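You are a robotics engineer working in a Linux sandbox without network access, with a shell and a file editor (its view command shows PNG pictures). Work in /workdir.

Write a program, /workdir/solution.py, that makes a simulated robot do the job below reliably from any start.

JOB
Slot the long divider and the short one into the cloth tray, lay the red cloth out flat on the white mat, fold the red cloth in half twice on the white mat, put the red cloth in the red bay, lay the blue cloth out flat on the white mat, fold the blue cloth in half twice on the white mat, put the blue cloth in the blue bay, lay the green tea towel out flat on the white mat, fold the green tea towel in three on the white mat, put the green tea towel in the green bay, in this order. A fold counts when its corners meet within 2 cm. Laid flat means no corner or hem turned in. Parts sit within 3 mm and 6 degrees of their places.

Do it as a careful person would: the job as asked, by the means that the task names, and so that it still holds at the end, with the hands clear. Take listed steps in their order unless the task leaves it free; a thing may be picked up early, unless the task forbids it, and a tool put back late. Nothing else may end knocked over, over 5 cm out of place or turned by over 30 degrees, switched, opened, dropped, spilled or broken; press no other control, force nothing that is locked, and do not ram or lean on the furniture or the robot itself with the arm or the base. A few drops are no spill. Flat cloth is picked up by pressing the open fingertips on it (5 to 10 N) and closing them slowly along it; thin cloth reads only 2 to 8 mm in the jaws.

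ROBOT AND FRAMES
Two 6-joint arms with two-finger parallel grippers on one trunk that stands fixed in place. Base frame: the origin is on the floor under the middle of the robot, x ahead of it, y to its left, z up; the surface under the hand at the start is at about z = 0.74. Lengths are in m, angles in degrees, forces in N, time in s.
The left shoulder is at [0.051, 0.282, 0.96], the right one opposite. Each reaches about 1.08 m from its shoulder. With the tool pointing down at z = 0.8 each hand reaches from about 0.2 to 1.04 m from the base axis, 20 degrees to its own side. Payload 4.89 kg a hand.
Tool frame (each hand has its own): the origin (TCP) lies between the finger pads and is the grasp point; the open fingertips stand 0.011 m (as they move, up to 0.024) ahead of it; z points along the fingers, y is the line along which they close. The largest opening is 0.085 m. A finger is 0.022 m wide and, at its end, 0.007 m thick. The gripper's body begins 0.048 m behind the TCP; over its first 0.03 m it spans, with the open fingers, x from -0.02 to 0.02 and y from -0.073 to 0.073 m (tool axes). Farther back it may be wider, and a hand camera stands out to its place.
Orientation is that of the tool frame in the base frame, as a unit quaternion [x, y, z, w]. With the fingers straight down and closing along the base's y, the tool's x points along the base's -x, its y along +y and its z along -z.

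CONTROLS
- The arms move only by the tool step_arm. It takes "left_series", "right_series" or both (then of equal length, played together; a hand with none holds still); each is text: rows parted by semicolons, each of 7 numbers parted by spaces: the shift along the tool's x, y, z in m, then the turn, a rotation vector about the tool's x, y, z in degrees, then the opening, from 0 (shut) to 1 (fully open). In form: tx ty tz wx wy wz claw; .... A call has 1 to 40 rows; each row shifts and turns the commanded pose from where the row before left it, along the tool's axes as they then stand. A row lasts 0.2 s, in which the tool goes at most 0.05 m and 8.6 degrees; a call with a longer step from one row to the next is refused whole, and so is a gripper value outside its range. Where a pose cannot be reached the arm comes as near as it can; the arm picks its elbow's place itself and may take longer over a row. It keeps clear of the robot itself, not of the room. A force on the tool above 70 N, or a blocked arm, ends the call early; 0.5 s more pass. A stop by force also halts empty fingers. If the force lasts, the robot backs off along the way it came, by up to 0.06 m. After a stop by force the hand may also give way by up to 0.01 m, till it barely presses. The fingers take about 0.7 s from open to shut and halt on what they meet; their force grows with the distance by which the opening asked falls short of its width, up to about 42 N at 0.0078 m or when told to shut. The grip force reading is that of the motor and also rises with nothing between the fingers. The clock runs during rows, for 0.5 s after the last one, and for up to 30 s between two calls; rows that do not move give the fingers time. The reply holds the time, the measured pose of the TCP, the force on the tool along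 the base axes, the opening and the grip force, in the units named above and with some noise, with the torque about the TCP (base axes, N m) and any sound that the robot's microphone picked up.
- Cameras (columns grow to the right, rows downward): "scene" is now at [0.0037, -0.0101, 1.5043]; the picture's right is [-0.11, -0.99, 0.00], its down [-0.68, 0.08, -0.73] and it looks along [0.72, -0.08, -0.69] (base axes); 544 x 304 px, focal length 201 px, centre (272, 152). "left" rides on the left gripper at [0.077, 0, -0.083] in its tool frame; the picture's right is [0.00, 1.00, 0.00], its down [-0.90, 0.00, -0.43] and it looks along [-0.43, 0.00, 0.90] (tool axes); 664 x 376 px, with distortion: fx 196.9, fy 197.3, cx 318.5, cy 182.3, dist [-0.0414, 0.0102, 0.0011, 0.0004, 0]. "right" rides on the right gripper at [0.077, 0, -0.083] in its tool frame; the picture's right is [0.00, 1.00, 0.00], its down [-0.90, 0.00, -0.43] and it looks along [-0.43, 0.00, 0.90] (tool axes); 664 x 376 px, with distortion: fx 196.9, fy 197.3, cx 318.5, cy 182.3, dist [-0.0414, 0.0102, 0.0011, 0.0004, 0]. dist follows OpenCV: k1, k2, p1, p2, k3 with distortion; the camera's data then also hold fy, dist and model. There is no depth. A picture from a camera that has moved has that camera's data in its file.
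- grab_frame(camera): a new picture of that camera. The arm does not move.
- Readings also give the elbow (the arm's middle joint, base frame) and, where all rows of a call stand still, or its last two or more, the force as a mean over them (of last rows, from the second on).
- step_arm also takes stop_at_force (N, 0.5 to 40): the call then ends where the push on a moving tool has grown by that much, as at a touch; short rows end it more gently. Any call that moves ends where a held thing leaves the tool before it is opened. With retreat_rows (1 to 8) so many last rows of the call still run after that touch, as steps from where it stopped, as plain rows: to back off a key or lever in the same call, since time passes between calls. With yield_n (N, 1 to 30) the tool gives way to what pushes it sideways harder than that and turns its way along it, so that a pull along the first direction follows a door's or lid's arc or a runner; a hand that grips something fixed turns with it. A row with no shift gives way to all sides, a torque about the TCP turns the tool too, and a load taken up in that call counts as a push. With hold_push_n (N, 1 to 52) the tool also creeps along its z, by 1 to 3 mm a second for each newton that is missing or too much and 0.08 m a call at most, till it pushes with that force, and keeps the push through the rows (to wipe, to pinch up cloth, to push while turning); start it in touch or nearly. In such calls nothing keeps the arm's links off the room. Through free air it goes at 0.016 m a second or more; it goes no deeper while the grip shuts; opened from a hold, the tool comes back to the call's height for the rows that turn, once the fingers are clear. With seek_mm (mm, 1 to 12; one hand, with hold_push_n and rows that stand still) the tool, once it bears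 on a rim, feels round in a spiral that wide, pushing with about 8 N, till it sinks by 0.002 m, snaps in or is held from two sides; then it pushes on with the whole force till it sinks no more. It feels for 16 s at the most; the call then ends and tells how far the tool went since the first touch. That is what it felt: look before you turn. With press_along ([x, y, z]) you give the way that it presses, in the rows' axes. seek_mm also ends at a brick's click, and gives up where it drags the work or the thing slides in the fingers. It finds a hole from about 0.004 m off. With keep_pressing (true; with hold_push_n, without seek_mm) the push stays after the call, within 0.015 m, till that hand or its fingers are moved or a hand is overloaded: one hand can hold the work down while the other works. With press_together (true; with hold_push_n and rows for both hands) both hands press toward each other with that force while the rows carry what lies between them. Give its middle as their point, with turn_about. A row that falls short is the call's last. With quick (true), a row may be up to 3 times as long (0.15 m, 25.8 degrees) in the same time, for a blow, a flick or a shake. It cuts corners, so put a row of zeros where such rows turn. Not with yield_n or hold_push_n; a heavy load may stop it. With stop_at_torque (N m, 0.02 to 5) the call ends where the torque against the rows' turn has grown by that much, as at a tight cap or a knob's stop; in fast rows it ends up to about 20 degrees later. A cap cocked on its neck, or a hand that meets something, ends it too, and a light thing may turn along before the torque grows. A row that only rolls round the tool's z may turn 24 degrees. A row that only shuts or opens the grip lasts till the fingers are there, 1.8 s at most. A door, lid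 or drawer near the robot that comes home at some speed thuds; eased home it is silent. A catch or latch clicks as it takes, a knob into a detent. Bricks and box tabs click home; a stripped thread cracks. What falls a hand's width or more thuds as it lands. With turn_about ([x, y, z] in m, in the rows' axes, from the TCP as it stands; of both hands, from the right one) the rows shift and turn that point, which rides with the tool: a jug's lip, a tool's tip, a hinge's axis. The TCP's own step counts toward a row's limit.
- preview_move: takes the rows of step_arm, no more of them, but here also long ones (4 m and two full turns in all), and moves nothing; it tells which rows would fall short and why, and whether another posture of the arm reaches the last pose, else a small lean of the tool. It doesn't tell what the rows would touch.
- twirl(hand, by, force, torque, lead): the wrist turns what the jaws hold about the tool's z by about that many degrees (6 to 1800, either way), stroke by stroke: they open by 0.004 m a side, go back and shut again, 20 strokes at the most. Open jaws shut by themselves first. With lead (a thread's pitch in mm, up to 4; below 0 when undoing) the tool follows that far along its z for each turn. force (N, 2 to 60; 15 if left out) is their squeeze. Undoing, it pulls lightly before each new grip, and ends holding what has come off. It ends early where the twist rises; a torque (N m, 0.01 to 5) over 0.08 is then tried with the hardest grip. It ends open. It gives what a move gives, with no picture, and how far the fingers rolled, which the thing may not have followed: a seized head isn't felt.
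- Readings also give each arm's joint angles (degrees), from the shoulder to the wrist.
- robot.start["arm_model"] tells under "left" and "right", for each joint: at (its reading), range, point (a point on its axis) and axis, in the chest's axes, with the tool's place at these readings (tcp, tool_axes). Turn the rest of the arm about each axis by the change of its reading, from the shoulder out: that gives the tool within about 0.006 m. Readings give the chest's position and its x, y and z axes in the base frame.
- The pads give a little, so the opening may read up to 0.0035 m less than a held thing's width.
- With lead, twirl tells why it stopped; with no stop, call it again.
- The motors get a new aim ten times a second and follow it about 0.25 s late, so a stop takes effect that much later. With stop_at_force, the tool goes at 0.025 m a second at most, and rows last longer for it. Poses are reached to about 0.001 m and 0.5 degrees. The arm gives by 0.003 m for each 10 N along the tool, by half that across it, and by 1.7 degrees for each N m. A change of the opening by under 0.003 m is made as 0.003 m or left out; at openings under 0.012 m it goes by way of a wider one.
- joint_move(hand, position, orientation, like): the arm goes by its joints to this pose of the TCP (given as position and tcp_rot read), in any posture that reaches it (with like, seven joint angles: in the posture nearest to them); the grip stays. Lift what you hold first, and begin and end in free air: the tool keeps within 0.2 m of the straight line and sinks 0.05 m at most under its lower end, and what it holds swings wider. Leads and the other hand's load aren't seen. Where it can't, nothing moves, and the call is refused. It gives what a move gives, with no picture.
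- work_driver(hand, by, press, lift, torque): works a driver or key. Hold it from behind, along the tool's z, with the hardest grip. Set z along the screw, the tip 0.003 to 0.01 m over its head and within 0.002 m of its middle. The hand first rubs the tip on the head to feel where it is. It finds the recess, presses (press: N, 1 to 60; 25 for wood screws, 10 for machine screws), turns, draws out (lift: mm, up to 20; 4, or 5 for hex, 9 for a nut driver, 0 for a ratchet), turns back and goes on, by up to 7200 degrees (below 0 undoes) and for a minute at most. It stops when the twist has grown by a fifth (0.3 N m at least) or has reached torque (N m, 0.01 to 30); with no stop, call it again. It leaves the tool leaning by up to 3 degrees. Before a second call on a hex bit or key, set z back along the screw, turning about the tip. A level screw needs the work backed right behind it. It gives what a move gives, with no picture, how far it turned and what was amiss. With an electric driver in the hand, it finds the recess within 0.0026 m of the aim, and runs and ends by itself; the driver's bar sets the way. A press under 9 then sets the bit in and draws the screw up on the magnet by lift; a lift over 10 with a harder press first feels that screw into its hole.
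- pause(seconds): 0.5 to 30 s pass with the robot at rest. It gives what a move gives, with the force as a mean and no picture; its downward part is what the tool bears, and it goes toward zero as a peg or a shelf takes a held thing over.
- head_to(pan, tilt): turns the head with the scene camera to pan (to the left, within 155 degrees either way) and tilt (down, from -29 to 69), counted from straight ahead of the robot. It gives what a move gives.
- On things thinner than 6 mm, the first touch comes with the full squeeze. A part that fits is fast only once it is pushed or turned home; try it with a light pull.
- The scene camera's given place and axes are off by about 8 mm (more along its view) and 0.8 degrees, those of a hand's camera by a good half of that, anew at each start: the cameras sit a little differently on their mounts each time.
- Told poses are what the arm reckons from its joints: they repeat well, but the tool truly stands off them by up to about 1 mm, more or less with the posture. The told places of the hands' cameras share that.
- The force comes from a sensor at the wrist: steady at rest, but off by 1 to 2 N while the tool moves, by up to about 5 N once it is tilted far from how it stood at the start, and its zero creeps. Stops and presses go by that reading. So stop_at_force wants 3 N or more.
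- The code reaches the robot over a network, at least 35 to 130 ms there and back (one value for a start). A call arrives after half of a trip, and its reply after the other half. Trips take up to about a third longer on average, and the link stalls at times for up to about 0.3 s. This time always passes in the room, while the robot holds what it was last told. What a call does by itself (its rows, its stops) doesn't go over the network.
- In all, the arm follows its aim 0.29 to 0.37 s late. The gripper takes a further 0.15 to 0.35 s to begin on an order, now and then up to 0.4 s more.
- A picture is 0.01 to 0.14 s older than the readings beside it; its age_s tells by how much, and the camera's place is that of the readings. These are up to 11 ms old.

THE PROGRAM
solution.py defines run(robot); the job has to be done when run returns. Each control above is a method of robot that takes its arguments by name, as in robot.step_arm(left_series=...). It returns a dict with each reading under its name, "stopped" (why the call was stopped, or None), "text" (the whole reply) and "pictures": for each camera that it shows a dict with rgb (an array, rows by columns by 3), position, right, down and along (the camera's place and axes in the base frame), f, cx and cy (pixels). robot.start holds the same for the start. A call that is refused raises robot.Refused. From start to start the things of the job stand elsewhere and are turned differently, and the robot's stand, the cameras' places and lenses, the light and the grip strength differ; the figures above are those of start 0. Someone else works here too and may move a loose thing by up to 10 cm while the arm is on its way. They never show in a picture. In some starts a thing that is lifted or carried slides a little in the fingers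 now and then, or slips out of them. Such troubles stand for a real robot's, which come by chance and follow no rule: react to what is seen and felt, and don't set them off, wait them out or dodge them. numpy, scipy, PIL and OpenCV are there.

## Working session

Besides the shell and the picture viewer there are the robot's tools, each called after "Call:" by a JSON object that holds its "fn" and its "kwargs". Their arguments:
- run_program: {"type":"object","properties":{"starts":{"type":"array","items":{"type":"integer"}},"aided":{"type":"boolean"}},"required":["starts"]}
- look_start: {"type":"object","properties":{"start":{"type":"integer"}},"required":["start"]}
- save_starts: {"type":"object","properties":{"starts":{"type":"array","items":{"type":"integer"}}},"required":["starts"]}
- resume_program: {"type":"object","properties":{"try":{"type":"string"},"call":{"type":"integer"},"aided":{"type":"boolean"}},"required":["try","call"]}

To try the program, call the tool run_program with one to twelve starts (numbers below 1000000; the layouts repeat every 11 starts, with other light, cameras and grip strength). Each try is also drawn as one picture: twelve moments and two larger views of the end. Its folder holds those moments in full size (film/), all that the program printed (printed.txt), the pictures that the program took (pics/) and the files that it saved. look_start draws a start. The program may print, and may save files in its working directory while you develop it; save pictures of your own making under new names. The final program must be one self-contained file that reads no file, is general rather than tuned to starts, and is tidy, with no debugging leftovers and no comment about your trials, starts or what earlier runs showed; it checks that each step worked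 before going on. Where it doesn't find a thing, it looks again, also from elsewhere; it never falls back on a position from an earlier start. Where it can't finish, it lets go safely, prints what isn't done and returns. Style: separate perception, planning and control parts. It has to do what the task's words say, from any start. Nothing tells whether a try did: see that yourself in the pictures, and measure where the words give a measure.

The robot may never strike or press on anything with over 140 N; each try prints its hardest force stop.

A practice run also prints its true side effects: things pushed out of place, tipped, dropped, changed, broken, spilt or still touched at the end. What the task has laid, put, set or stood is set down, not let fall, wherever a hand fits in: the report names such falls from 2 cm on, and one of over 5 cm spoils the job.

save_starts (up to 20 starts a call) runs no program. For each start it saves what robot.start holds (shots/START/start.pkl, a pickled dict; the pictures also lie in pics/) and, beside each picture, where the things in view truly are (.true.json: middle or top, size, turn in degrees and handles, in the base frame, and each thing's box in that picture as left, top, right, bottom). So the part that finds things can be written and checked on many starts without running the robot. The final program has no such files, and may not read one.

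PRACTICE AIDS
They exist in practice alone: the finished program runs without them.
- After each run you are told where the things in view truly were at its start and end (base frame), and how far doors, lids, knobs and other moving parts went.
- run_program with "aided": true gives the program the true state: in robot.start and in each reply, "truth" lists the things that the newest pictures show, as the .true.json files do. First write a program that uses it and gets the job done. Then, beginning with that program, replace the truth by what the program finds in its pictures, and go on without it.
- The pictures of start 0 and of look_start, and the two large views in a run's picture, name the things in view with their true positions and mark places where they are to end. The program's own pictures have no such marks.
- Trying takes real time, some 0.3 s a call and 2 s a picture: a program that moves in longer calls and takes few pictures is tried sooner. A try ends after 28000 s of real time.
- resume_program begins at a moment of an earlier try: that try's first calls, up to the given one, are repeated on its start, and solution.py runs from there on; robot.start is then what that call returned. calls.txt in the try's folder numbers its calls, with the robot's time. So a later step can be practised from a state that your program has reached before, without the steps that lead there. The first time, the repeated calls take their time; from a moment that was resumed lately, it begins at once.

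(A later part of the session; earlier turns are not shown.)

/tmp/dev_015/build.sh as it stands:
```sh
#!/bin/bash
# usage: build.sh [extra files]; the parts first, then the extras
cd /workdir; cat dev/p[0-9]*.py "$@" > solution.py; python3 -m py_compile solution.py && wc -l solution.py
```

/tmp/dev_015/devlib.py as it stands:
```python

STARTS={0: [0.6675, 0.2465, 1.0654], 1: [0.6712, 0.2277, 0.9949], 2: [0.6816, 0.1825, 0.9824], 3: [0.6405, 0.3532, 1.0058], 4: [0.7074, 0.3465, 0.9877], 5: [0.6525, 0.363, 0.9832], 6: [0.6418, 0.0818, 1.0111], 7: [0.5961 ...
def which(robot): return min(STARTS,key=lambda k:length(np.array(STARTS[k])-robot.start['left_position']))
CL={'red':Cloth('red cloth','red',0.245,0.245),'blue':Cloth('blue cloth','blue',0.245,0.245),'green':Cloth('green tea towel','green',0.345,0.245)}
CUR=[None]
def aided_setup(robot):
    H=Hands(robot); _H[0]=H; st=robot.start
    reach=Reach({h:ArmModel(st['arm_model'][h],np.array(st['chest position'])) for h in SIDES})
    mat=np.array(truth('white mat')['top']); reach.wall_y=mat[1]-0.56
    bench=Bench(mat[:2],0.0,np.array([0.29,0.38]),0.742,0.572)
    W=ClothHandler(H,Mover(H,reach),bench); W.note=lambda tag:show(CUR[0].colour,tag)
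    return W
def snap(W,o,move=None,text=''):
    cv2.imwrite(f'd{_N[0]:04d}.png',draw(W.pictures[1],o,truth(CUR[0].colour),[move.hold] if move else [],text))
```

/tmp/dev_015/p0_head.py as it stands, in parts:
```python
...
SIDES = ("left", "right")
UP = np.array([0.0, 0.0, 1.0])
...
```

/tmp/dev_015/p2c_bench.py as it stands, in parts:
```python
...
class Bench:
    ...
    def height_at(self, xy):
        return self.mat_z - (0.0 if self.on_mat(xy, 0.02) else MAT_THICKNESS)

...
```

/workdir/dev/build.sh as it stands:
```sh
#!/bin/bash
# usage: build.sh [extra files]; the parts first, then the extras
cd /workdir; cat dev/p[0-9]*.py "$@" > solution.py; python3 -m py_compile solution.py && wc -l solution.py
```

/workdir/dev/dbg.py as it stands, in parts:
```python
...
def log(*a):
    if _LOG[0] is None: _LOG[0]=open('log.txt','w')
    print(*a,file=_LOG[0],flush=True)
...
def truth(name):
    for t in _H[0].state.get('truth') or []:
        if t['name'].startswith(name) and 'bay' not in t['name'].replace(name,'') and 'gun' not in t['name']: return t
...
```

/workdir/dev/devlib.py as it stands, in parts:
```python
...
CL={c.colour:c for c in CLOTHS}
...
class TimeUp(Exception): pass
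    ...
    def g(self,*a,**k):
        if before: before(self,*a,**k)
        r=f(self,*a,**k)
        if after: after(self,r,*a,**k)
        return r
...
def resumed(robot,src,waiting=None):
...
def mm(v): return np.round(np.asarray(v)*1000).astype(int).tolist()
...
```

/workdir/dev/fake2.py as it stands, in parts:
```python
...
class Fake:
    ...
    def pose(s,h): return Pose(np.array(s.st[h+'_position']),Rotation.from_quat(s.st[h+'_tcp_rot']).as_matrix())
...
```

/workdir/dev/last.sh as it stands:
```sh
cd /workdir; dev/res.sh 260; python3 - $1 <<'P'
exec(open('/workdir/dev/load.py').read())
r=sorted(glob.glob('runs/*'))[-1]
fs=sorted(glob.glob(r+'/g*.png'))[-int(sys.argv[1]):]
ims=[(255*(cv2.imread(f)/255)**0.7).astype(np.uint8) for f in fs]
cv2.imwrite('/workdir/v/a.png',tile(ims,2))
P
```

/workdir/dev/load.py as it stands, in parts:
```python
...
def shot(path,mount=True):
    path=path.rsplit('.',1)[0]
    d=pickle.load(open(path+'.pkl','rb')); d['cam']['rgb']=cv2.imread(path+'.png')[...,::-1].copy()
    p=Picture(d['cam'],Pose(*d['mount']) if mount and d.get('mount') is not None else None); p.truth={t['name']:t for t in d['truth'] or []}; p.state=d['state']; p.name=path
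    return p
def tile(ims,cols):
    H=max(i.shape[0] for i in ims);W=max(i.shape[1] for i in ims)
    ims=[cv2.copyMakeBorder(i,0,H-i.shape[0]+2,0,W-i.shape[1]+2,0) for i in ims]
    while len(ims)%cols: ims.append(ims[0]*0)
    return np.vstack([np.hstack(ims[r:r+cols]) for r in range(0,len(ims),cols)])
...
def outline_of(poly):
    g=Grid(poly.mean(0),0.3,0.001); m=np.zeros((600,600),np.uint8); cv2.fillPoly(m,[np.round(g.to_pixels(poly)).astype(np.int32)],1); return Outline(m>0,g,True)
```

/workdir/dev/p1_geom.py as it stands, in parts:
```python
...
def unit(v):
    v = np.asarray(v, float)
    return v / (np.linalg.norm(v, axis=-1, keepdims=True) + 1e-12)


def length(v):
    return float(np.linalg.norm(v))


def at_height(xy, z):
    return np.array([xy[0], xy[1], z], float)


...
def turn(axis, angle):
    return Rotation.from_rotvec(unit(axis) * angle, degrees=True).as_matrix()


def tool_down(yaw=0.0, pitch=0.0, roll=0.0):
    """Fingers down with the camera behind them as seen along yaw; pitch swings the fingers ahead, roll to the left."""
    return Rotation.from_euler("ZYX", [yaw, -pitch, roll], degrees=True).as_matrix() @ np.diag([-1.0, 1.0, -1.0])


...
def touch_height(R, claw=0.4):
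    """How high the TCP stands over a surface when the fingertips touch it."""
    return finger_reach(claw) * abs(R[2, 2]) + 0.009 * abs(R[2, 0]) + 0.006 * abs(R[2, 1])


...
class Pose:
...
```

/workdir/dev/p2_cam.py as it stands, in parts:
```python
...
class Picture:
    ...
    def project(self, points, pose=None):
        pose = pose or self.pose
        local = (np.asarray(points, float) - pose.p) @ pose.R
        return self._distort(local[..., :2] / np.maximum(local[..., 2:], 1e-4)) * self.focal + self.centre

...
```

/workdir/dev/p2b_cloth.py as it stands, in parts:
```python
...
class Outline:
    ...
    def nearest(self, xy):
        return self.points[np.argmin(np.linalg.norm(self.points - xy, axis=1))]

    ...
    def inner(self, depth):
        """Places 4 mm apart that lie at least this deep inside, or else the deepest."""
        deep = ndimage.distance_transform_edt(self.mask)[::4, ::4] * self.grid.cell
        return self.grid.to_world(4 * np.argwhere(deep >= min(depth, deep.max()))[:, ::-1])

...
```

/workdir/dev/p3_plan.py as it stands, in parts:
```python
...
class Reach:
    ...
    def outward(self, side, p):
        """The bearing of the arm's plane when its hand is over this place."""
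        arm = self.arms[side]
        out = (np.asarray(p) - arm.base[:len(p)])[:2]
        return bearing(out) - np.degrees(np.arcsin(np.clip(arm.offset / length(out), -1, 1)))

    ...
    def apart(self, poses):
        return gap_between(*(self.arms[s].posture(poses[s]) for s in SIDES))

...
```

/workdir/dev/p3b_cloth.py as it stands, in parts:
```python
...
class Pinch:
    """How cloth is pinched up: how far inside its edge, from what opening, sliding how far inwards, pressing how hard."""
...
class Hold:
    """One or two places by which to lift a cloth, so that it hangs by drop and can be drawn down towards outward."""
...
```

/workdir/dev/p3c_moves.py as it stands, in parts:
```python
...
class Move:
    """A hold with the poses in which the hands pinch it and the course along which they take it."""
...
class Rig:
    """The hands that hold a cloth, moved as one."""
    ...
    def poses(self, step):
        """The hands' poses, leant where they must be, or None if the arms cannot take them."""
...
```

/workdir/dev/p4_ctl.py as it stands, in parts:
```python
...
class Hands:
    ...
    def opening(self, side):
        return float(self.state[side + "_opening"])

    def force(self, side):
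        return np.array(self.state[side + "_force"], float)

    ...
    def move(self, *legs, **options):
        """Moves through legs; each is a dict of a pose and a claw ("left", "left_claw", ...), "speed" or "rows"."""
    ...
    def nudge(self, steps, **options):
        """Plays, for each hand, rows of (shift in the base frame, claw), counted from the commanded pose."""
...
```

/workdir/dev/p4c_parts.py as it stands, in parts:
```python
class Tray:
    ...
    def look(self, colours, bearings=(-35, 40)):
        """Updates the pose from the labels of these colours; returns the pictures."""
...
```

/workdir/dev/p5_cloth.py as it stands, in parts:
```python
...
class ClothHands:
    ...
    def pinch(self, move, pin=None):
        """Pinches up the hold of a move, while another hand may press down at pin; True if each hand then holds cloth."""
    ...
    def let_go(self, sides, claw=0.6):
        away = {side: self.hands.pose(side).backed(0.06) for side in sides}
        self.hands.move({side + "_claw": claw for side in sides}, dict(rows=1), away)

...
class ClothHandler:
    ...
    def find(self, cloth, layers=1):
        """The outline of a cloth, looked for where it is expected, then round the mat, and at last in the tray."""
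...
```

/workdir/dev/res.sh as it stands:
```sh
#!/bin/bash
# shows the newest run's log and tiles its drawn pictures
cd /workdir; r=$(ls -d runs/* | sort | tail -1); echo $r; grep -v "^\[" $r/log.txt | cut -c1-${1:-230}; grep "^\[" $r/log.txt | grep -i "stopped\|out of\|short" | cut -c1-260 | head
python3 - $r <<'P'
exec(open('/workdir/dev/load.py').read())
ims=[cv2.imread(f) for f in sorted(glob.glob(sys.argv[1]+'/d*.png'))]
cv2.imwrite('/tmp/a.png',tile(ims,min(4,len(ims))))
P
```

Call:
{"fn": "run_program", "kwargs": {"starts": [1,12,23,34,45,56,6,17], "aided": true}}

```text
start 1: the program ran to its end; ended at 32 s after 19 calls; force stops 0; side effects: none; picture: runs/026_start1/film.png
truly, at the start (base frame, m): long divider middle [1.021, 0.113, 0.771], turned -82.0 degrees; short divider middle [0.978, 0.106, 0.771], turned -82.0 degrees; red cloth middle [0.719, 0.118, 0.759], its own corners [[0.671, 0.212, 0.747], [0.681, 0.101, 0.744], [0.679, 0.032, 0.743], [0.71, 0.114, 0.79]], 24% lying open; white mat top [0.74, -0.13, 0.742], turned -90.0 degrees; red bay top [0.692, -0.42, 0.744], turned -90.0 degrees; blue cloth middle [0.812, 0.142, 0.76], its own corners [[0.848, 0.126, 0.741], [0.782, 0.069, 0.741], [0.808, 0.177, 0.77], [0.82, 0.241, 0.741]], 23% lying open; blue bay top [0.692, -0.58, 0.744], turned -90.0 degrees; green tea towel middle [0.673, 0.311, 0.755], its own corners [[0.715, 0.423, 0.741], [0.723, 0.301, 0.741], [0.711, 0.246, 0.741], [0.576, 0.334, 0.741]], 32% lying open; green bay top [0.851, -0.5, 0.744], turned -90.0 degrees; red tape gun middle [0.764, 0.504, 0.769], turned 10.0 degrees; divider stand middle [0.999, 0.11, 0.751], turned -82.0 degrees
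truly, at the end (base frame, m): long divider middle [1.021, 0.113, 0.771], turned -82.0 degrees; short divider middle [0.978, 0.106, 0.771], turned -82.0 degrees; red cloth middle [0.731, 0.036, 0.758], its own corners [[0.666, 0.068, 0.764], [0.724, -0.034, 0.746], [0.825, -0.001, 0.743], [0.743, 0.038, 0.775]], 27% lying open; white mat top [0.74, -0.13, 0.742], turned -90.0 degrees; red bay top [0.692, -0.42, 0.744], turned -90.0 degrees; blue cloth middle [0.811, 0.142, 0.76], its own corners [[0.848, 0.126, 0.741], [0.782, 0.069, 0.741], [0.809, 0.177, 0.769], [0.821, 0.242, 0.741]], 23% lying open; blue bay top [0.692, -0.58, 0.744], turned -90.0 degrees; green tea towel middle [0.67, 0.205, 0.749], its own corners [[0.752, 0.362, 0.741], [0.741, 0.24, 0.741], [0.695, 0.114, 0.742], [0.552, 0.17, 0.677]], 49% lying open; green bay top [0.851, -0.5, 0.744], turned -90.0 degrees; red tape gun middle [0.764, 0.504, 0.769], turned 10.0 degrees; divider stand middle [0.999, 0.11, 0.751], turned -82.0 degrees

start 12: the program ran to its end; ended at 28 s after 12 calls; force stops 0; side effects: none; picture: runs/026_start12/film.png
truly, at the start (base frame, m): long divider middle [1.021, 0.113, 0.771], turned -82.0 degrees; short divider middle [0.978, 0.106, 0.771], turned -82.0 degrees; red cloth middle [0.719, 0.118, 0.759], its own corners [[0.671, 0.212, 0.747], [0.681, 0.101, 0.744], [0.679, 0.032, 0.743], [0.71, 0.114, 0.79]], 24% lying open; white mat top [0.74, -0.13, 0.742], turned -90.0 degrees; red bay top [0.692, -0.42, 0.744], turned -90.0 degrees; blue cloth middle [0.812, 0.142, 0.76], its own corners [[0.848, 0.126, 0.741], [0.782, 0.069, 0.741], [0.808, 0.177, 0.77], [0.82, 0.241, 0.741]], 23% lying open; blue bay top [0.692, -0.58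, 0.744], turned -90.0 degrees; green tea towel middle [0.673, 0.311, 0.755], its own corners [[0.715, 0.423, 0.741], [0.723, 0.301, 0.741], [0.711, 0.246, 0.741], [0.576, 0.334, 0.741]], 32% lying open; green bay top [0.851, -0.5, 0.744], turned -90.0 degrees; red tape gun middle [0.764, 0.504, 0.769], turned 10.0 degrees
truly, at the end (base frame, m): long divider middle [1.021, 0.113, 0.771], turned -82.0 degrees; short divider middle [0.978, 0.106, 0.771], turned -82.0 degrees; red cloth middle [0.733, 0.02, 0.76], its own corners [[0.667, 0.074, 0.746], [0.685, -0.049, 0.749], [0.81, -0.033, 0.743], [0.744, 0.024, 0.784]], 25% lying open; white mat top [0.74, -0.13, 0.742], turned -90.0 degrees; red bay top [0.692, -0.42, 0.744], turned -90.0 degrees; blue cloth middle [0.811, 0.142, 0.759], its own corners [[0.848, 0.126, 0.741], [0.782, 0.069, 0.741], [0.808, 0.177, 0.769], [0.821, 0.242, 0.741]], 23% lying open; blue bay top [0.692, -0.58, 0.744], turned -90.0 degrees; green tea towel middle [0.668, 0.214, 0.747], its own corners [[0.749, 0.381, 0.741], [0.729, 0.25, 0.741], [0.703, 0.119, 0.742], [0.557, 0.169, 0.674]], 52% lying open; green bay top [0.851, -0.5, 0.744], turned -90.0 degrees; red tape gun middle [0.764, 0.504, 0.769], turned 10.0 degrees; divider stand middle [0.999, 0.11, 0.751], turned -82.0 degrees

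start 23: the program ran to its end; ended at 28 s after 12 calls; force stops 0; side effects: none; picture: runs/026_start23/film.png
truly, at the start (base frame, m): long divider middle [1.021, 0.113, 0.771], turned -82.0 degrees; short divider middle [0.978, 0.106, 0.771], turned -82.0 degrees; red cloth middle [0.719, 0.118, 0.759], its own corners [[0.671, 0.212, 0.747], [0.681, 0.101, 0.744], [0.679, 0.032, 0.743], [0.71, 0.114, 0.79]], 24% lying open; white mat top [0.74, -0.13, 0.742], turned -90.0 degrees; red bay top [0.692, -0.42, 0.744], turned -90.0 degrees; blue cloth middle [0.812, 0.142, 0.76], its own corners [[0.848, 0.126, 0.741], [0.782, 0.069, 0.741], [0.808, 0.177, 0.77], [0.82, 0.241, 0.741]], 23% lying open; blue bay top [0.692, -0.58, 0.744], turned -90.0 degrees; green tea towel middle [0.673, 0.311, 0.755], its own corners [[0.715, 0.423, 0.741], [0.723, 0.301, 0.741], [0.711, 0.246, 0.741], [0.576, 0.334, 0.741]], 32% lying open; green bay top [0.851, -0.5, 0.744], turned -90.0 degrees; cloth tray middle [0.77, -0.5, 0.757], turned -90.0 degrees; red tape gun middle [0.764, 0.504, 0.769], turned 10.0 degrees
truly, at the end (base frame, m): long divider middle [1.021, 0.113, 0.771], turned -82.0 degrees; short divider middle [0.978, 0.106, 0.771], turned -82.0 degrees; red cloth middle [0.682, 0.215, 0.752], its own corners [[0.669, 0.336, 0.783], [0.592, 0.249, 0.749], [0.721, 0.076, 0.741], [0.783, 0.162, 0.782]], 54% lying open; white mat top [0.74, -0.13, 0.742], turned -90.0 degrees; red bay top [0.692, -0.42, 0.744], turned -90.0 degrees; blue cloth middle [0.81, 0.144, 0.758], its own corners [[0.848, 0.126, 0.741], [0.782, 0.069, 0.741], [0.809, 0.179, 0.765], [0.83, 0.245, 0.741]], 24% lying open; blue bay top [0.692, -0.58,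 0.744], turned -90.0 degrees; green tea towel middle [0.678, 0.372, 0.758], its own corners [[0.716, 0.428, 0.741], [0.727, 0.302, 0.742], [0.695, 0.366, 0.762], [0.605, 0.374, 0.741]], 20% lying open; green bay top [0.851, -0.5, 0.744], turned -90.0 degrees; red tape gun middle [0.764, 0.504, 0.769], turned 10.0 degrees; divider stand middle [0.999, 0.11, 0.751], turned -82.0 degrees
truly, parts that move: brown carton right bottom flap turns from 90 (shut) to 0 (open) degrees: -0 at the start, -0 to -0 on the way, -0 at the end; brown carton right wall turns from 90 (shut) to 0 (open) degrees: 2 at the start, 2 to 2 on the way, 2 at the end; brown carton right top flap turns from 90 (shut) to 0 (open) degrees: -0 at the start, -0 to -0 on the way, -0 at the end; brown carton back bottom flap turns from 90 (shut) to 0 (open) degrees: 0 at the start, 0 to 0 on the way, 0 at the end; brown carton back wall turns from 90 (shut) to 0 (open) degrees: 178 at the start, 178 to 178 on the way, 178 at the end; brown carton back top flap turns from 90 (shut) to 0 (open) degrees: 0 at the start, 0 to 0 on the way, 0 at the end

start 34: the program ran to its end; ended at 26 s after 16 calls; force stops 0; side effects: none; picture: runs/026_start34/film.png
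truly, at the start (base frame, m): long divider middle [1.021, 0.113, 0.771], turned -82.0 degrees; short divider middle [0.978, 0.106, 0.771], turned -82.0 degrees; red cloth middle [0.719, 0.118, 0.759], its own corners [[0.671, 0.212, 0.747], [0.681, 0.101, 0.744], [0.679, 0.032, 0.743], [0.71, 0.114, 0.79]], 24% lying open; white mat top [0.74, -0.13, 0.742], turned -90.0 degrees; red bay top [0.692, -0.42, 0.744], turned -90.0 degrees; blue cloth middle [0.812, 0.142, 0.76], its own corners [[0.848, 0.126, 0.741], [0.782, 0.069, 0.741], [0.808, 0.177, 0.77], [0.82, 0.241, 0.741]], 23% lying open; blue bay top [0.692, -0.58, 0.744], turned -90.0 degrees; green tea towel middle [0.673, 0.311, 0.755], its own corners [[0.715, 0.423, 0.741], [0.723, 0.301, 0.741], [0.711, 0.246, 0.741], [0.576, 0.334, 0.741]], 32% lying open; green bay top [0.851, -0.5, 0.744], turned -90.0 degrees; cloth tray middle [0.77, -0.5, 0.757], turned -90.0 degrees
truly, at the end (base frame, m): long divider middle [1.021, 0.113, 0.771], turned -82.0 degrees; short divider middle [0.978, 0.106, 0.771], turned -82.0 degrees; red cloth middle [0.669, 0.238, 0.749], its own corners [[0.665, 0.335, 0.777], [0.54, 0.234, 0.715], [0.734, 0.103, 0.741], [0.698, 0.18, 0.759]], 53% lying open; white mat top [0.74, -0.13, 0.742], turned -90.0 degrees; red bay top [0.692, -0.42, 0.744], turned -90.0 degrees; blue cloth middle [0.811, 0.144, 0.759], its own corners [[0.848, 0.126, 0.741], [0.782, 0.069, 0.741], [0.809, 0.178, 0.767], [0.828, 0.244, 0.741]], 24% lying open; blue bay top [0.692, -0.58, 0.744], turned -90.0 degrees; green tea towel middle [0.669, 0.374, 0.758], its own corners [[0.733, 0.435, 0.741], [0.72, 0.3, 0.745], [0.693, 0.35, 0.782], [0.607, 0.398, 0.741]], 22% lying open; green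 bay top [0.851, -0.5, 0.744], turned -90.0 degrees; red tape gun middle [0.764, 0.504, 0.769], turned 10.0 degrees; brown carton right bottom flap middle [0.648, 0.7, 0.746], turned to -0.0 degrees (shut 90.0, open 0.0); brown carton right wall middle [0.73, 0.7, 0.746], turned to 2.0 degrees (shut 90.0, open 0.0); divider stand middle [0.999, 0.11, 0.751], turned -82.0 degrees
truly, parts that move: brown carton right bottom flap turns from 90 (shut) to 0 (open) degrees: -0 at the start, -0 to -0 on the way, -0 at the end; brown carton right wall turns from 90 (shut) to 0 (open) degrees: 2 at the start, 2 to 2 on the way, 2 at the end; brown carton back bottom flap turns from 90 (shut) to 0 (open) degrees: 0 at the start, 0 to 0 on the way, 0 at the end; brown carton right top flap turns from 90 (shut) to 0 (open) degrees: -0 at the start, -0 to -0 on the way, -0 at the end; brown carton back wall turns from 90 (shut) to 0 (open) degrees: 178 at the start, 178 to 178 on the way, 178 at the end; brown carton back top flap turns from 90 (shut) to 0 (open) degrees: 0 at the start, 0 to 0 on the way, 0 at the end

start 45: the program ran to its end; ended at 33 s after 17 calls; force stops 0; side effects: none; picture: runs/026_start45/film.png
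truly, at the start (base frame, m): long divider middle [1.021, 0.113, 0.771], turned -82.0 degrees; short divider middle [0.978, 0.106, 0.771], turned -82.0 degrees; red cloth middle [0.719, 0.118, 0.759], its own corners [[0.671, 0.212, 0.747], [0.681, 0.101, 0.744], [0.679, 0.032, 0.743], [0.71, 0.114, 0.79]], 24% lying open; white mat top [0.74, -0.13, 0.742], turned -90.0 degrees; red bay top [0.692, -0.42, 0.744], turned -90.0 degrees; blue cloth middle [0.812, 0.142, 0.76], its own corners [[0.848, 0.126, 0.741], [0.782, 0.069, 0.741], [0.808, 0.177, 0.77], [0.82, 0.241, 0.741]], 23% lying open; blue bay top [0.692, -0.58, 0.744], turned -90.0 degrees; green tea towel middle [0.673, 0.311, 0.755], its own corners [[0.715, 0.423, 0.741], [0.723, 0.301, 0.741], [0.711, 0.246, 0.741], [0.576, 0.334, 0.741]], 32% lying open; green bay top [0.851, -0.5, 0.744], turned -90.0 degrees; red tape gun middle [0.764, 0.504, 0.769], turned 10.0 degrees; divider stand middle [0.999, 0.11, 0.751], turned -82.0 degrees
truly, at the end (base frame, m): long divider middle [1.021, 0.113, 0.771], turned -82.0 degrees; short divider middle [0.978, 0.106, 0.771], turned -82.0 degrees; red cloth middle [0.676, -0.183, 0.758], its own corners [[0.665, -0.128, 0.778], [0.652, -0.147, 0.747], [0.678, -0.103, 0.743], [0.751, -0.119, 0.744]], 28% lying open; white mat top [0.74, -0.13, 0.742], turned -90.0 degrees; red bay top [0.692, -0.42, 0.744], turned -90.0 degrees; blue cloth middle [0.811, 0.142, 0.759], its own corners [[0.848, 0.126, 0.741], [0.781, 0.069, 0.741], [0.809, 0.177, 0.769], [0.819, 0.242, 0.741]], 24% lying open; blue bay top [0.692, -0.58, 0.744], turned -90.0 degrees; green tea towel middle [0.679, -0.017, 0.755], its own corners [[0.601, 0.066, 0.743], [0.602, 0.058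, 0.744], [0.625, -0.111, 0.745], [0.713, -0.021, 0.749]], 29% lying open; green bay top [0.851, -0.5, 0.744], turned -90.0 degrees; cloth tray middle [0.77, -0.5, 0.757], turned -90.0 degrees; divider stand middle [0.999, 0.11, 0.751], turned -82.0 degrees

start 56: the program ran to its end; ended at 31 s after 15 calls; force stops 0; side effects: none; picture: runs/026_start56/film.png
truly, at the start (base frame, m): long divider middle [1.021, 0.113, 0.771], turned -82.0 degrees; short divider middle [0.978, 0.106, 0.771], turned -82.0 degrees; red cloth middle [0.719, 0.118, 0.759], its own corners [[0.671, 0.212, 0.747], [0.681, 0.101, 0.744], [0.679, 0.032, 0.743], [0.71, 0.114, 0.79]], 24% lying open; white mat top [0.74, -0.13, 0.742], turned -90.0 degrees; red bay top [0.692, -0.42, 0.744], turned -90.0 degrees; blue cloth middle [0.812, 0.142, 0.76], its own corners [[0.848, 0.126, 0.741], [0.782, 0.069, 0.741], [0.808, 0.177, 0.77], [0.82, 0.241, 0.741]], 23% lying open; blue bay top [0.692, -0.58, 0.744], turned -90.0 degrees; green tea towel middle [0.673, 0.311, 0.755], its own corners [[0.715, 0.423, 0.741], [0.723, 0.301, 0.741], [0.711, 0.246, 0.741], [0.576, 0.334, 0.741]], 32% lying open; green bay top [0.851, -0.5, 0.744], turned -90.0 degrees; red tape gun middle [0.764, 0.504, 0.769], turned 10.0 degrees; cloth tray middle [0.77, -0.5, 0.757], turned -90.0 degrees
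truly, at the end (base frame, m): long divider middle [1.021, 0.113, 0.771], turned -82.0 degrees; short divider middle [0.978, 0.106, 0.771], turned -82.0 degrees; red cloth middle [0.711, -0.042, 0.763], its own corners [[0.68, 0.026, 0.746], [0.656, -0.024, 0.763], [0.641, -0.082, 0.743], [0.8, -0.088, 0.745]], 21% lying open; white mat top [0.74, -0.13, 0.742], turned -90.0 degrees; red bay top [0.692, -0.42, 0.744], turned -90.0 degrees; blue cloth middle [0.815, 0.141, 0.759], its own corners [[0.848, 0.125, 0.741], [0.784, 0.067, 0.741], [0.815, 0.177, 0.771], [0.817, 0.241, 0.741]], 23% lying open; blue bay top [0.692, -0.58, 0.744], turned -90.0 degrees; green tea towel middle [0.68, 0.164, 0.749], its own corners [[0.773, 0.326, 0.741], [0.741, 0.203, 0.741], [0.71, 0.071, 0.744], [0.569, 0.133, 0.723]], 55% lying open; green bay top [0.851, -0.5, 0.744], turned -90.0 degrees; divider stand middle [0.999, 0.11, 0.751], turned -82.0 degrees; cloth tray middle [0.77, -0.5, 0.757], turned -90.0 degrees

start 6: the program ran to its end; ended at 26 s after 12 calls; force stops 0; side effects: none; picture: runs/026_start6/film.png
truly, at the start (base frame, m): long divider middle [1.056, -0.154, 0.765], turned 84.0 degrees; short divider middle [0.937, 0.006, 0.771], turned -97.0 degrees; red cloth middle [0.71, -0.022, 0.757], its own corners [[0.688, 0.043, 0.741], [0.663, -0.018, 0.741], [0.669, -0.131, 0.743], [0.793, -0.049, 0.747]], 33% lying open; white mat top [0.74, -0.28, 0.742], turned -90.0 degrees; red bay top [0.692, -0.57, 0.744], turned -90.0 degrees; blue cloth middle [0.834, 0.011, 0.757], its own corners [[0.847, -0.012, 0.741], [0.799, -0.065, 0.75], [0.886, 0.043, 0.766], [0.883, 0.047, 0.741]], 18% lying open; blue bay top [0.692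, -0.73, 0.744], turned -90.0 degrees; green tea towel middle [0.674, 0.149, 0.757], its own corners [[0.725, 0.248, 0.741], [0.712, 0.147, 0.741], [0.717, 0.071, 0.746], [0.559, 0.171, 0.739]], 30% lying open; green bay top [0.851, -0.65, 0.744], turned -90.0 degrees; cloth tray middle [0.77, -0.65, 0.757], turned -90.0 degrees; red tape gun middle [0.764, 0.354, 0.769], turned 10.0 degrees; divider stand middle [0.959, 0.004, 0.751], turned -97.0 degrees
truly, at the end (base frame, m): long divider middle [1.056, -0.154, 0.765], turned 84.0 degrees; short divider middle [0.937, 0.006, 0.771], turned -97.0 degrees; red cloth middle [0.682, 0.055, 0.754], its own corners [[0.686, 0.16, 0.776], [0.625, 0.088, 0.742], [0.647, -0.091, 0.743], [0.769, 0.011, 0.742]], 53% lying open; white mat top [0.74, -0.28, 0.742], turned -90.0 degrees; red bay top [0.692, -0.57, 0.744], turned -90.0 degrees; blue cloth middle [0.834, 0.011, 0.757], its own corners [[0.847, -0.012, 0.741], [0.798, -0.065, 0.75], [0.887, 0.042, 0.766], [0.883, 0.047, 0.741]], 18% lying open; blue bay top [0.692, -0.73, 0.744], turned -90.0 degrees; green tea towel middle [0.666, 0.174, 0.759], its own corners [[0.735, 0.255, 0.741], [0.71, 0.149, 0.741], [0.696, 0.196, 0.779], [0.544, 0.143, 0.743]], 24% lying open; green bay top [0.851, -0.65, 0.744], turned -90.0 degrees; red tape gun middle [0.764, 0.354, 0.769], turned 10.0 degrees; divider stand middle [0.959, 0.004, 0.751], turned -97.0 degrees
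truly, parts that move: brown carton right bottom flap turns from 90 (shut) to 0 (open) degrees: -0 at the start, -0 to -0 on the way, -0 at the end; brown carton right wall turns from 90 (shut) to 0 (open) degrees: 2 at the start, 2 to 2 on the way, 2 at the end; brown carton right top flap turns from 90 (shut) to 0 (open) degrees: -0 at the start, -0 to -0 on the way, -0 at the end; brown carton back bottom flap turns from 90 (shut) to 0 (open) degrees: 0 at the start, 0 to 0 on the way, 0 at the end; brown carton back wall turns from 90 (shut) to 0 (open) degrees: 178 at the start, 178 to 178 on the way, 178 at the end

start 17: the program ran to its end; ended at 29 s after 17 calls; force stops 0; side effects: none; picture: runs/026_start17/film.png
truly, at the start (base frame, m): long divider middle [1.056, -0.154, 0.765], turned 84.0 degrees; short divider middle [0.937, 0.006, 0.771], turned -97.0 degrees; red cloth middle [0.71, -0.022, 0.757], its own corners [[0.688, 0.043, 0.741], [0.663, -0.018, 0.741], [0.669, -0.131, 0.743], [0.793, -0.049, 0.747]], 33% lying open; white mat top [0.74, -0.28, 0.742], turned -90.0 degrees; red bay top [0.692, -0.57, 0.744], turned -90.0 degrees; blue cloth middle [0.834, 0.011, 0.757], its own corners [[0.847, -0.012, 0.741], [0.799, -0.065, 0.75], [0.886, 0.043, 0.766], [0.883, 0.047, 0.741]], 18% lying open; blue bay top [0.692, -0.73, 0.744], turned -90.0 degrees; green tea towel middle [0.674, 0.149, 0.757], its own corners [[0.725, 0.248, 0.741], [0.712, 0.147, 0.741], [0.717, 0.071, 0.746], [0.559, 0.171, 0.739]], 30% lying open; green bay top [0.851, -0.65, 0.744], turned -90.0 degrees
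truly, at the end (base frame, m): long divider middle [1.056, -0.154, 0.765], turned 84.0 degrees; short divider middle [0.937, 0.006, 0.771], turned -97.0 degrees; red cloth middle [0.712, -0.14, 0.752], its own corners [[0.681, -0.067, 0.751], [0.64, -0.131, 0.745], [0.753, -0.273, 0.743], [0.797, -0.052, 0.741]], 45% lying open; white mat top [0.74, -0.28, 0.742], turned -90.0 degrees; red bay top [0.692, -0.57, 0.744], turned -90.0 degrees; blue cloth middle [0.834, 0.011, 0.757], its own corners [[0.847, -0.012, 0.741], [0.799, -0.065, 0.749], [0.886, 0.043, 0.765], [0.883, 0.047, 0.741]], 18% lying open; blue bay top [0.692, -0.73, 0.744], turned -90.0 degrees; green tea towel middle [0.667, 0.084, 0.748], its own corners [[0.741, 0.246, 0.741], [0.729, 0.126, 0.741], [0.656, -0.028, 0.774], [0.553, 0.042, 0.66]], 54% lying open; green bay top [0.851, -0.65, 0.744], turned -90.0 degrees; red tape gun middle [0.764, 0.354, 0.769], turned 10.0 degrees; divider stand middle [0.959, 0.004, 0.751], turned -97.0 degrees
```

```bash
cd /workdir; grep -H "VARIANT\|RESULT\|Error\|pinch\|real" runs/026_*/log.txt | cut -c1-200
```

```text
runs/026_start1/log.txt:VARIANT 0 -0.13
runs/026_start1/log.txt:    pinch corner {'l': 2.3} 
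runs/026_start1/log.txt:RESULT 0 -0.13 59 [0.666 0.068 0.764] [0.695 0.114 0.742]
runs/026_start1/log.txt:real 95.30846762657166
runs/026_start12/log.txt:VARIANT 3 -0.13
runs/026_start12/log.txt:    pinch corner {'l': 8.4} 
runs/026_start12/log.txt:RESULT 3 -0.13 58 [0.667 0.074 0.746] [0.703 0.119 0.742]
runs/026_start12/log.txt:real 100.45167183876038
runs/026_start17/log.txt:VARIANT 0 -0.28
runs/026_start17/log.txt:    pinch corner {'l': 7.7} 
runs/026_start17/log.txt:RESULT 0 -0.28 52 [ 0.681 -0.067  0.751] [ 0.656 -0.028  0.774]
runs/026_start17/log.txt:real 91.53767108917236
runs/026_start23/log.txt:VARIANT 1 -0.13
runs/026_start23/log.txt:    pinch corner {'l': 6.5} 
runs/026_start23/log.txt:RESULT 1 -0.13 45 [0.669 0.336 0.783] [0.695 0.366 0.762]
runs/026_start23/log.txt:real 105.5621907711029
runs/026_start34/log.txt:VARIANT 2 -0.13
runs/026_start34/log.txt:    pinch corner {'l': 4.8} 
runs/026_start34/log.txt:RESULT 2 -0.13 32 [0.665 0.335 0.777] [0.693 0.35  0.782]
runs/026_start34/log.txt:real 88.84250783920288
runs/026_start45/log.txt:VARIANT 4 -0.13
runs/026_start45/log.txt:    pinch corner {'l': 6.1} 
runs/026_start45/log.txt:RESULT 4 -0.13 55 [ 0.665 -0.128  0.778] [ 0.625 -0.111  0.745]
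runs/026_start45/log.txt:real 127.89242005348206
runs/026_start56/log.txt:VARIANT 5 -0.13
runs/026_start56/log.txt:    pinch corner {'l': 7.3} 
runs/026_start56/log.txt:RESULT 5 -0.13 54 [0.68  0.026 0.746] [0.71  0.071 0.744]
runs/026_start56/log.txt:real 109.7760694026947
runs/026_start6/log.txt:VARIANT 1 -0.28
runs/026_start6/log.txt:    pinch corner {'l': 5.6} 
runs/026_start6/log.txt:RESULT 1 -0.28 37 [0.686 0.16  0.776] [0.696 0.196 0.779]
runs/026_start6/log.txt:real 103.06364607810974
```

```bash
cd /workdir; ls runs/026_start1/g*.png runs/026_start17/g*.png; python3 - <<'P'
exec(open('/workdir/dev/load.py').read())
ims=[]
for r in ('026_start1','026_start17'):
    for f in sorted(glob.glob(f'runs/{r}/g*_left.png'))[1:-1]:
        p=shot(f); tip=np.array(p.truth['red cloth']['own_corners'][0]); 
        u,v=p.project(tip)[:2] if hasattr(p,'project') else (0,0)
        u,v=int(u),int(v); im=cv2.copyMakeBorder(cv2.imread(f),100,100,100,100,0)[v+100-60:v+100+60,u+100-80:u+100+80]
        ims.append((255*(cv2.resize(im,None,fx=3,fy=3,interpolation=cv2.INTER_CUBIC)/255)**0.55).astype(np.uint8))
cv2.imwrite('/workdir/v/a.png',tile(ims,3))
P
```

```text
runs/026_start1/g0002_left.png
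runs/026_start1/g0003_right.png
runs/026_start1/g0006_left.png
runs/026_start1/g0008_left.png
runs/026_start1/g0010_left.png
runs/026_start1/g0018_left.png
runs/026_start1/g0019_right.png
runs/026_start17/g0002_left.png
runs/026_start17/g0003_right.png
runs/026_start17/g0006_left.png
runs/026_start17/g0008_left.png
runs/026_start17/g0016_left.png
runs/026_start17/g0017_right.png
```

View /workdir/v/a.png

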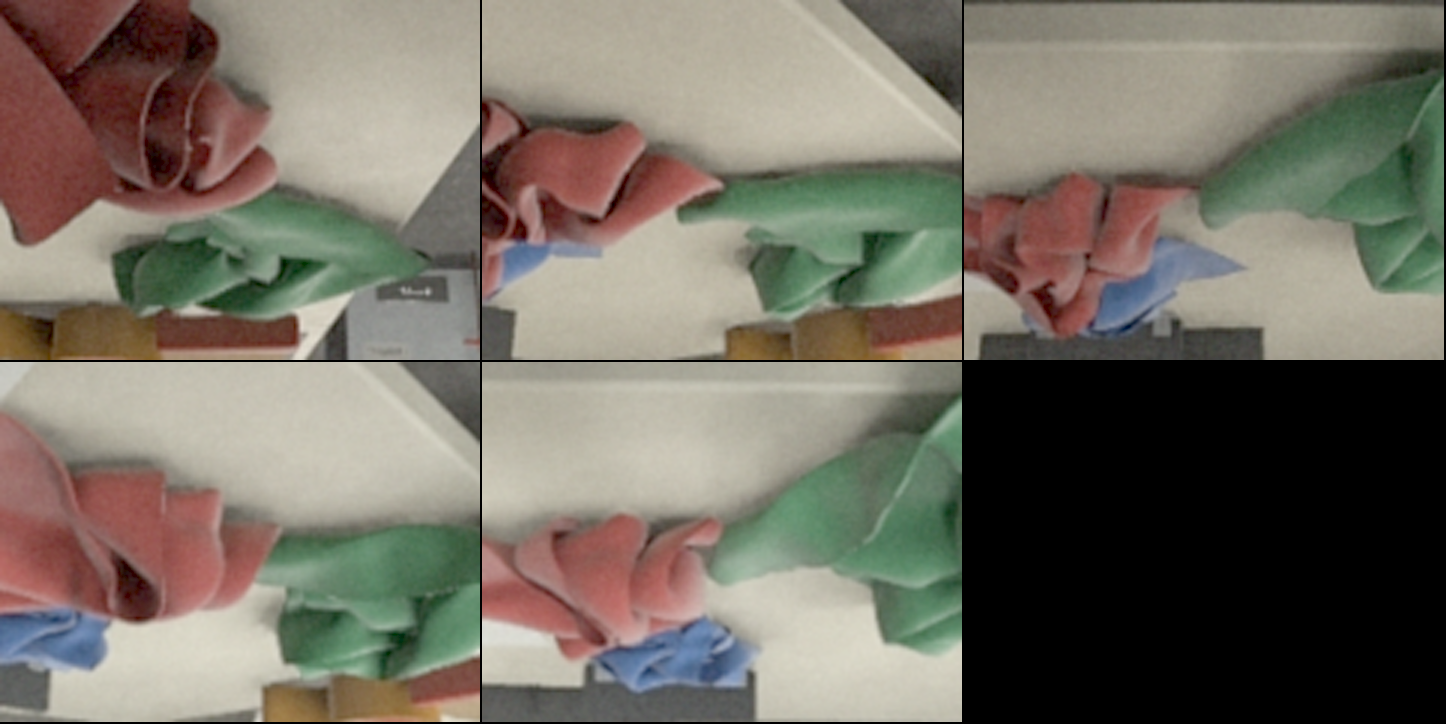

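```bash
cd /workdir; cat > dev/x16.py <<'E'

def run(robot):
  try:
    CAP[0]=700
    W=resumed(robot,'012_start1'); W.expected=W.bench.mat+[0,0.15]; C=CL['red']; H=W.hands; K=W.work
    o=W.find(C); g=W.outline_of(CL['green'],o.centre)
    link=min(g.points,key=lambda p:length(p-o.nearest(p)))
    def spot(x,d):
        P=x.inner(0.02); return P[np.argmin(abs(np.linalg.norm(P-link,axis=1)-d)+0.1*np.linalg.norm(P-x.centre,axis=1))]
    a,b=spot(o,0.165),spot(g,0.165); u=unit(b-a); log('link',link,a,b)
    hold=Hold('corner',(b,a),u,0.1,Pinch(0,0.8,0,8.0))
    spots={s:Pose(at_height(p,W.bench.height_at(p)+touch_height(tool_down(),0.8)),tool_down(W.reach.outward(s,p)-140)) for s,p in zip(SIDES,(b,a))}
    K.pinch(Move(hold,Rig(W.reach,spots),None,0))
    U=at_height(u,0); P=H.poses()
    legs=[{s:Pose(P[s].p+0.003*UP+sg*U*0.06*k/10,turn(UP,29*k)@P[s].R) for s,sg in zip(SIDES,(-1,1))} for k in range(1,11)]
    log([round(W.reach.apart(l),3) for l in legs])
    H.move(*legs,dict(rows=2))
    def pull(n,d):
      for k in range(n):
        st=H.nudge({'left':[(d/4*U,0.0)]*2+[(0*U,0.0)]*2,'right':[(-d/4*U,0.0)]*2+[(0*U,0.0)]*2})
        log('  pull',k,'span',mm(length(H.pose('left').p-H.pose('right').p)),H.force('left'),H.force('right'),H.opening('left'),H.opening('right'),st)
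        if st or length(H.force('left'))>62: break
    H.look('left');H.look('right')
    pull(16,0.014)
    H.look('left');H.look('right')
    H.nudge({'left':[(-0.01*U,0.0)]*2+[(0*U,0.0)]*2,'right':[(0.01*U,0.0)]*2+[(0*U,0.0)]*2})
    K.let_go(SIDES)
    W.find(C); log(truth('green')['own_corners'],truth('red c')['own_corners'])
  except Exception: log(traceback.format_exc())
  log('real',time.time()-_T0)
E
dev/build.sh dev/dbg.py dev/devlib.py dev/x16.py
```

```text
2664 solution.py
```

Call:
{"fn": "resume_program", "kwargs": {"try": "012_start1", "call": 53, "aided": true}}

```text
start 1: the program ran to its end; ended at 170 s after 39 calls; force stops 1, the hardest at 70 N; side effects: red cloth on the floor; green cloth on the floor; picture: runs/027_start1/film.png
truly, at the start (base frame, m): long divider middle [1.021, 0.113, 0.771], turned -82.0 degrees; short divider middle [0.978, 0.106, 0.771], turned -82.0 degrees; red cloth middle [0.719, 0.118, 0.759], its own corners [[0.671, 0.212, 0.747], [0.681, 0.101, 0.744], [0.679, 0.032, 0.743], [0.71, 0.114, 0.79]], 24% lying open; white mat top [0.74, -0.13, 0.742], turned -90.0 degrees; red bay top [0.692, -0.42, 0.744], turned -90.0 degrees; blue cloth middle [0.812, 0.142, 0.76], its own corners [[0.848, 0.126, 0.741], [0.782, 0.069, 0.741], [0.808, 0.177, 0.77], [0.82, 0.241, 0.741]], 23% lying open; blue bay top [0.692, -0.58, 0.744], turned -90.0 degrees; green tea towel middle [0.673, 0.311, 0.755], its own corners [[0.715, 0.423, 0.741], [0.723, 0.301, 0.741], [0.711, 0.246, 0.741], [0.576, 0.334, 0.741]], 32% lying open; green bay top [0.851, -0.5, 0.744], turned -90.0 degrees; red tape gun middle [0.764, 0.504, 0.769], turned 10.0 degrees; divider stand middle [0.999, 0.11, 0.751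], turned -82.0 degrees
truly, at the end (base frame, m): long divider middle [1.021, 0.113, 0.771], turned -82.0 degrees; short divider middle [0.978, 0.106, 0.771], turned -82.0 degrees; red cloth middle [0.529, 0.048, 0.019], its own corners [[0.587, 0.111, 0.01], [0.576, -0.029, 0.06], [0.374, 0.008, 0.001], [0.483, 0.149, 0.008]], 51% lying open; white mat top [0.74, -0.13, 0.742], turned -90.0 degrees; red bay top [0.692, -0.42, 0.744], turned -90.0 degrees; blue cloth middle [0.812, 0.142, 0.76], its own corners [[0.848, 0.126, 0.741], [0.782, 0.069, 0.741], [0.809, 0.177, 0.77], [0.821, 0.241, 0.741]], 24% lying open; blue bay top [0.692, -0.58, 0.744], turned -90.0 degrees; green tea towel middle [0.575, 0.005, 0.015], its own corners [[0.548, -0.053, 0.001], [0.472, -0.019, 0.001], [0.526, 0.118, 0.001], [0.585, -0.057, 0.038]], 27% lying open; green bay top [0.851, -0.5, 0.744], turned -90.0 degrees; cloth tray middle [0.77, -0.5, 0.757], turned -90.0 degrees; red tape gun middle [0.764, 0.504, 0.769], turned 10.0 degrees
truly, parts that move: brown carton right wall turns from 90 (shut) to 0 (open) degrees: 2 at the start, 2 to 2 on the way, 2 at the end; brown carton back wall turns from 90 (shut) to 0 (open) degrees: 178 at the start, 178 to 178 on the way, 178 at the end; brown carton back top flap turns from 90 (shut) to 0 (open) degrees: 0 at the start, 0 to 0 on the way, 0 at the end; brown carton right top flap turns from 90 (shut) to 0 (open) degrees: -0 at the start, -0 to -0 on the way, -0 at the end; brown carton right bottom flap turns from 90 (shut) to 0 (open) degrees: -0 at the start, -0 to -0 on the way, -0 at the end; brown carton back bottom flap turns from 90 (shut) to 0 (open) degrees: 0 at the start, 0 to 0 on the way, 0 at the end
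```

```bash
cd /workdir; dev/last.sh 6
```

```text
runs/027_start1
  VIEW red 0.42 0.38 at [-16, 33] box [345, 118] -79 true [205, 172, 231, 135] z [5, 1, 13, 2] top 25 T4
link [0.694 0.074] [ 0.724 -0.088] [0.592 0.199]
    pinch corner {'l': 8.4, 'r': 6.1} 
  pull 0 span 198 [  2.2 -16.    2.3] [-4.  15.6  6.2] 0.0027 0.0071 None
  pull 1 span 208 [  4.1 -21.7   1.6] [-7.1 22.1  8. ] 0.0027 0.0071 None
  pull 2 span 217 [  7.6 -30.2   2.7] [-9.7 29.8  8.7] 0.0027 0.0071 None
  pull 3 span 223 [  9.7 -39.1   1.2] [-13.7  39.2  10.2] 0.0027 0.008 None
  pull 4 span 232 [ 12.7 -47.4   1.6] [-15.3  45.8  11.8] 0.0027 0.0088 None
  pull 5 span 238 [ 17.5 -57.2   0.5] [-17.7  56.4  10.5] 0.0027 0.0071 None
  pull 6 span 230 [  4.6 -20.3   0.5] [-6.6 20.2  4. ] 0.0032 0.0067 stopped in row 4 (right hand): the force on the tool passed its limit at 70 N (the readings are from after the stop); the commanded pose is now the measured one
  BAY red False at [1, 1] box [109, 41] -1 area 0.30 true [149, 214, 178, 111] z [-732, -682, -741, -734] top -677 tray err [0, 0]
Traceback (most recent call last):
  File "solution.py", line 2662, in run
    W.find(C); log(truth('green')['own_corners'],truth('red c')['own_corners'])
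    ~~~~~~^^^
  File "solution.py", line 2554, in g
    r=f(self,*a,**k)
  File "solution.py", line 2350, in find
    raise Setback(f"the {cloth.name} was not found")
<run_path>.Setback: the red cloth was not found

real 258.16924357414246
[17] step_arm  13s t=135.9 l:[0.603 0.161 0.775] o=0.0032 F=[4.6, -20.3, 0.5] r:[ 0.707 -0.044  0.777] o=0.0067 F=[-6.6, 20.2, 4.0] stopped in row 4 (right hand): the force on the tool passed its limit at 70 N (the readings are from after the stop); the comman
```

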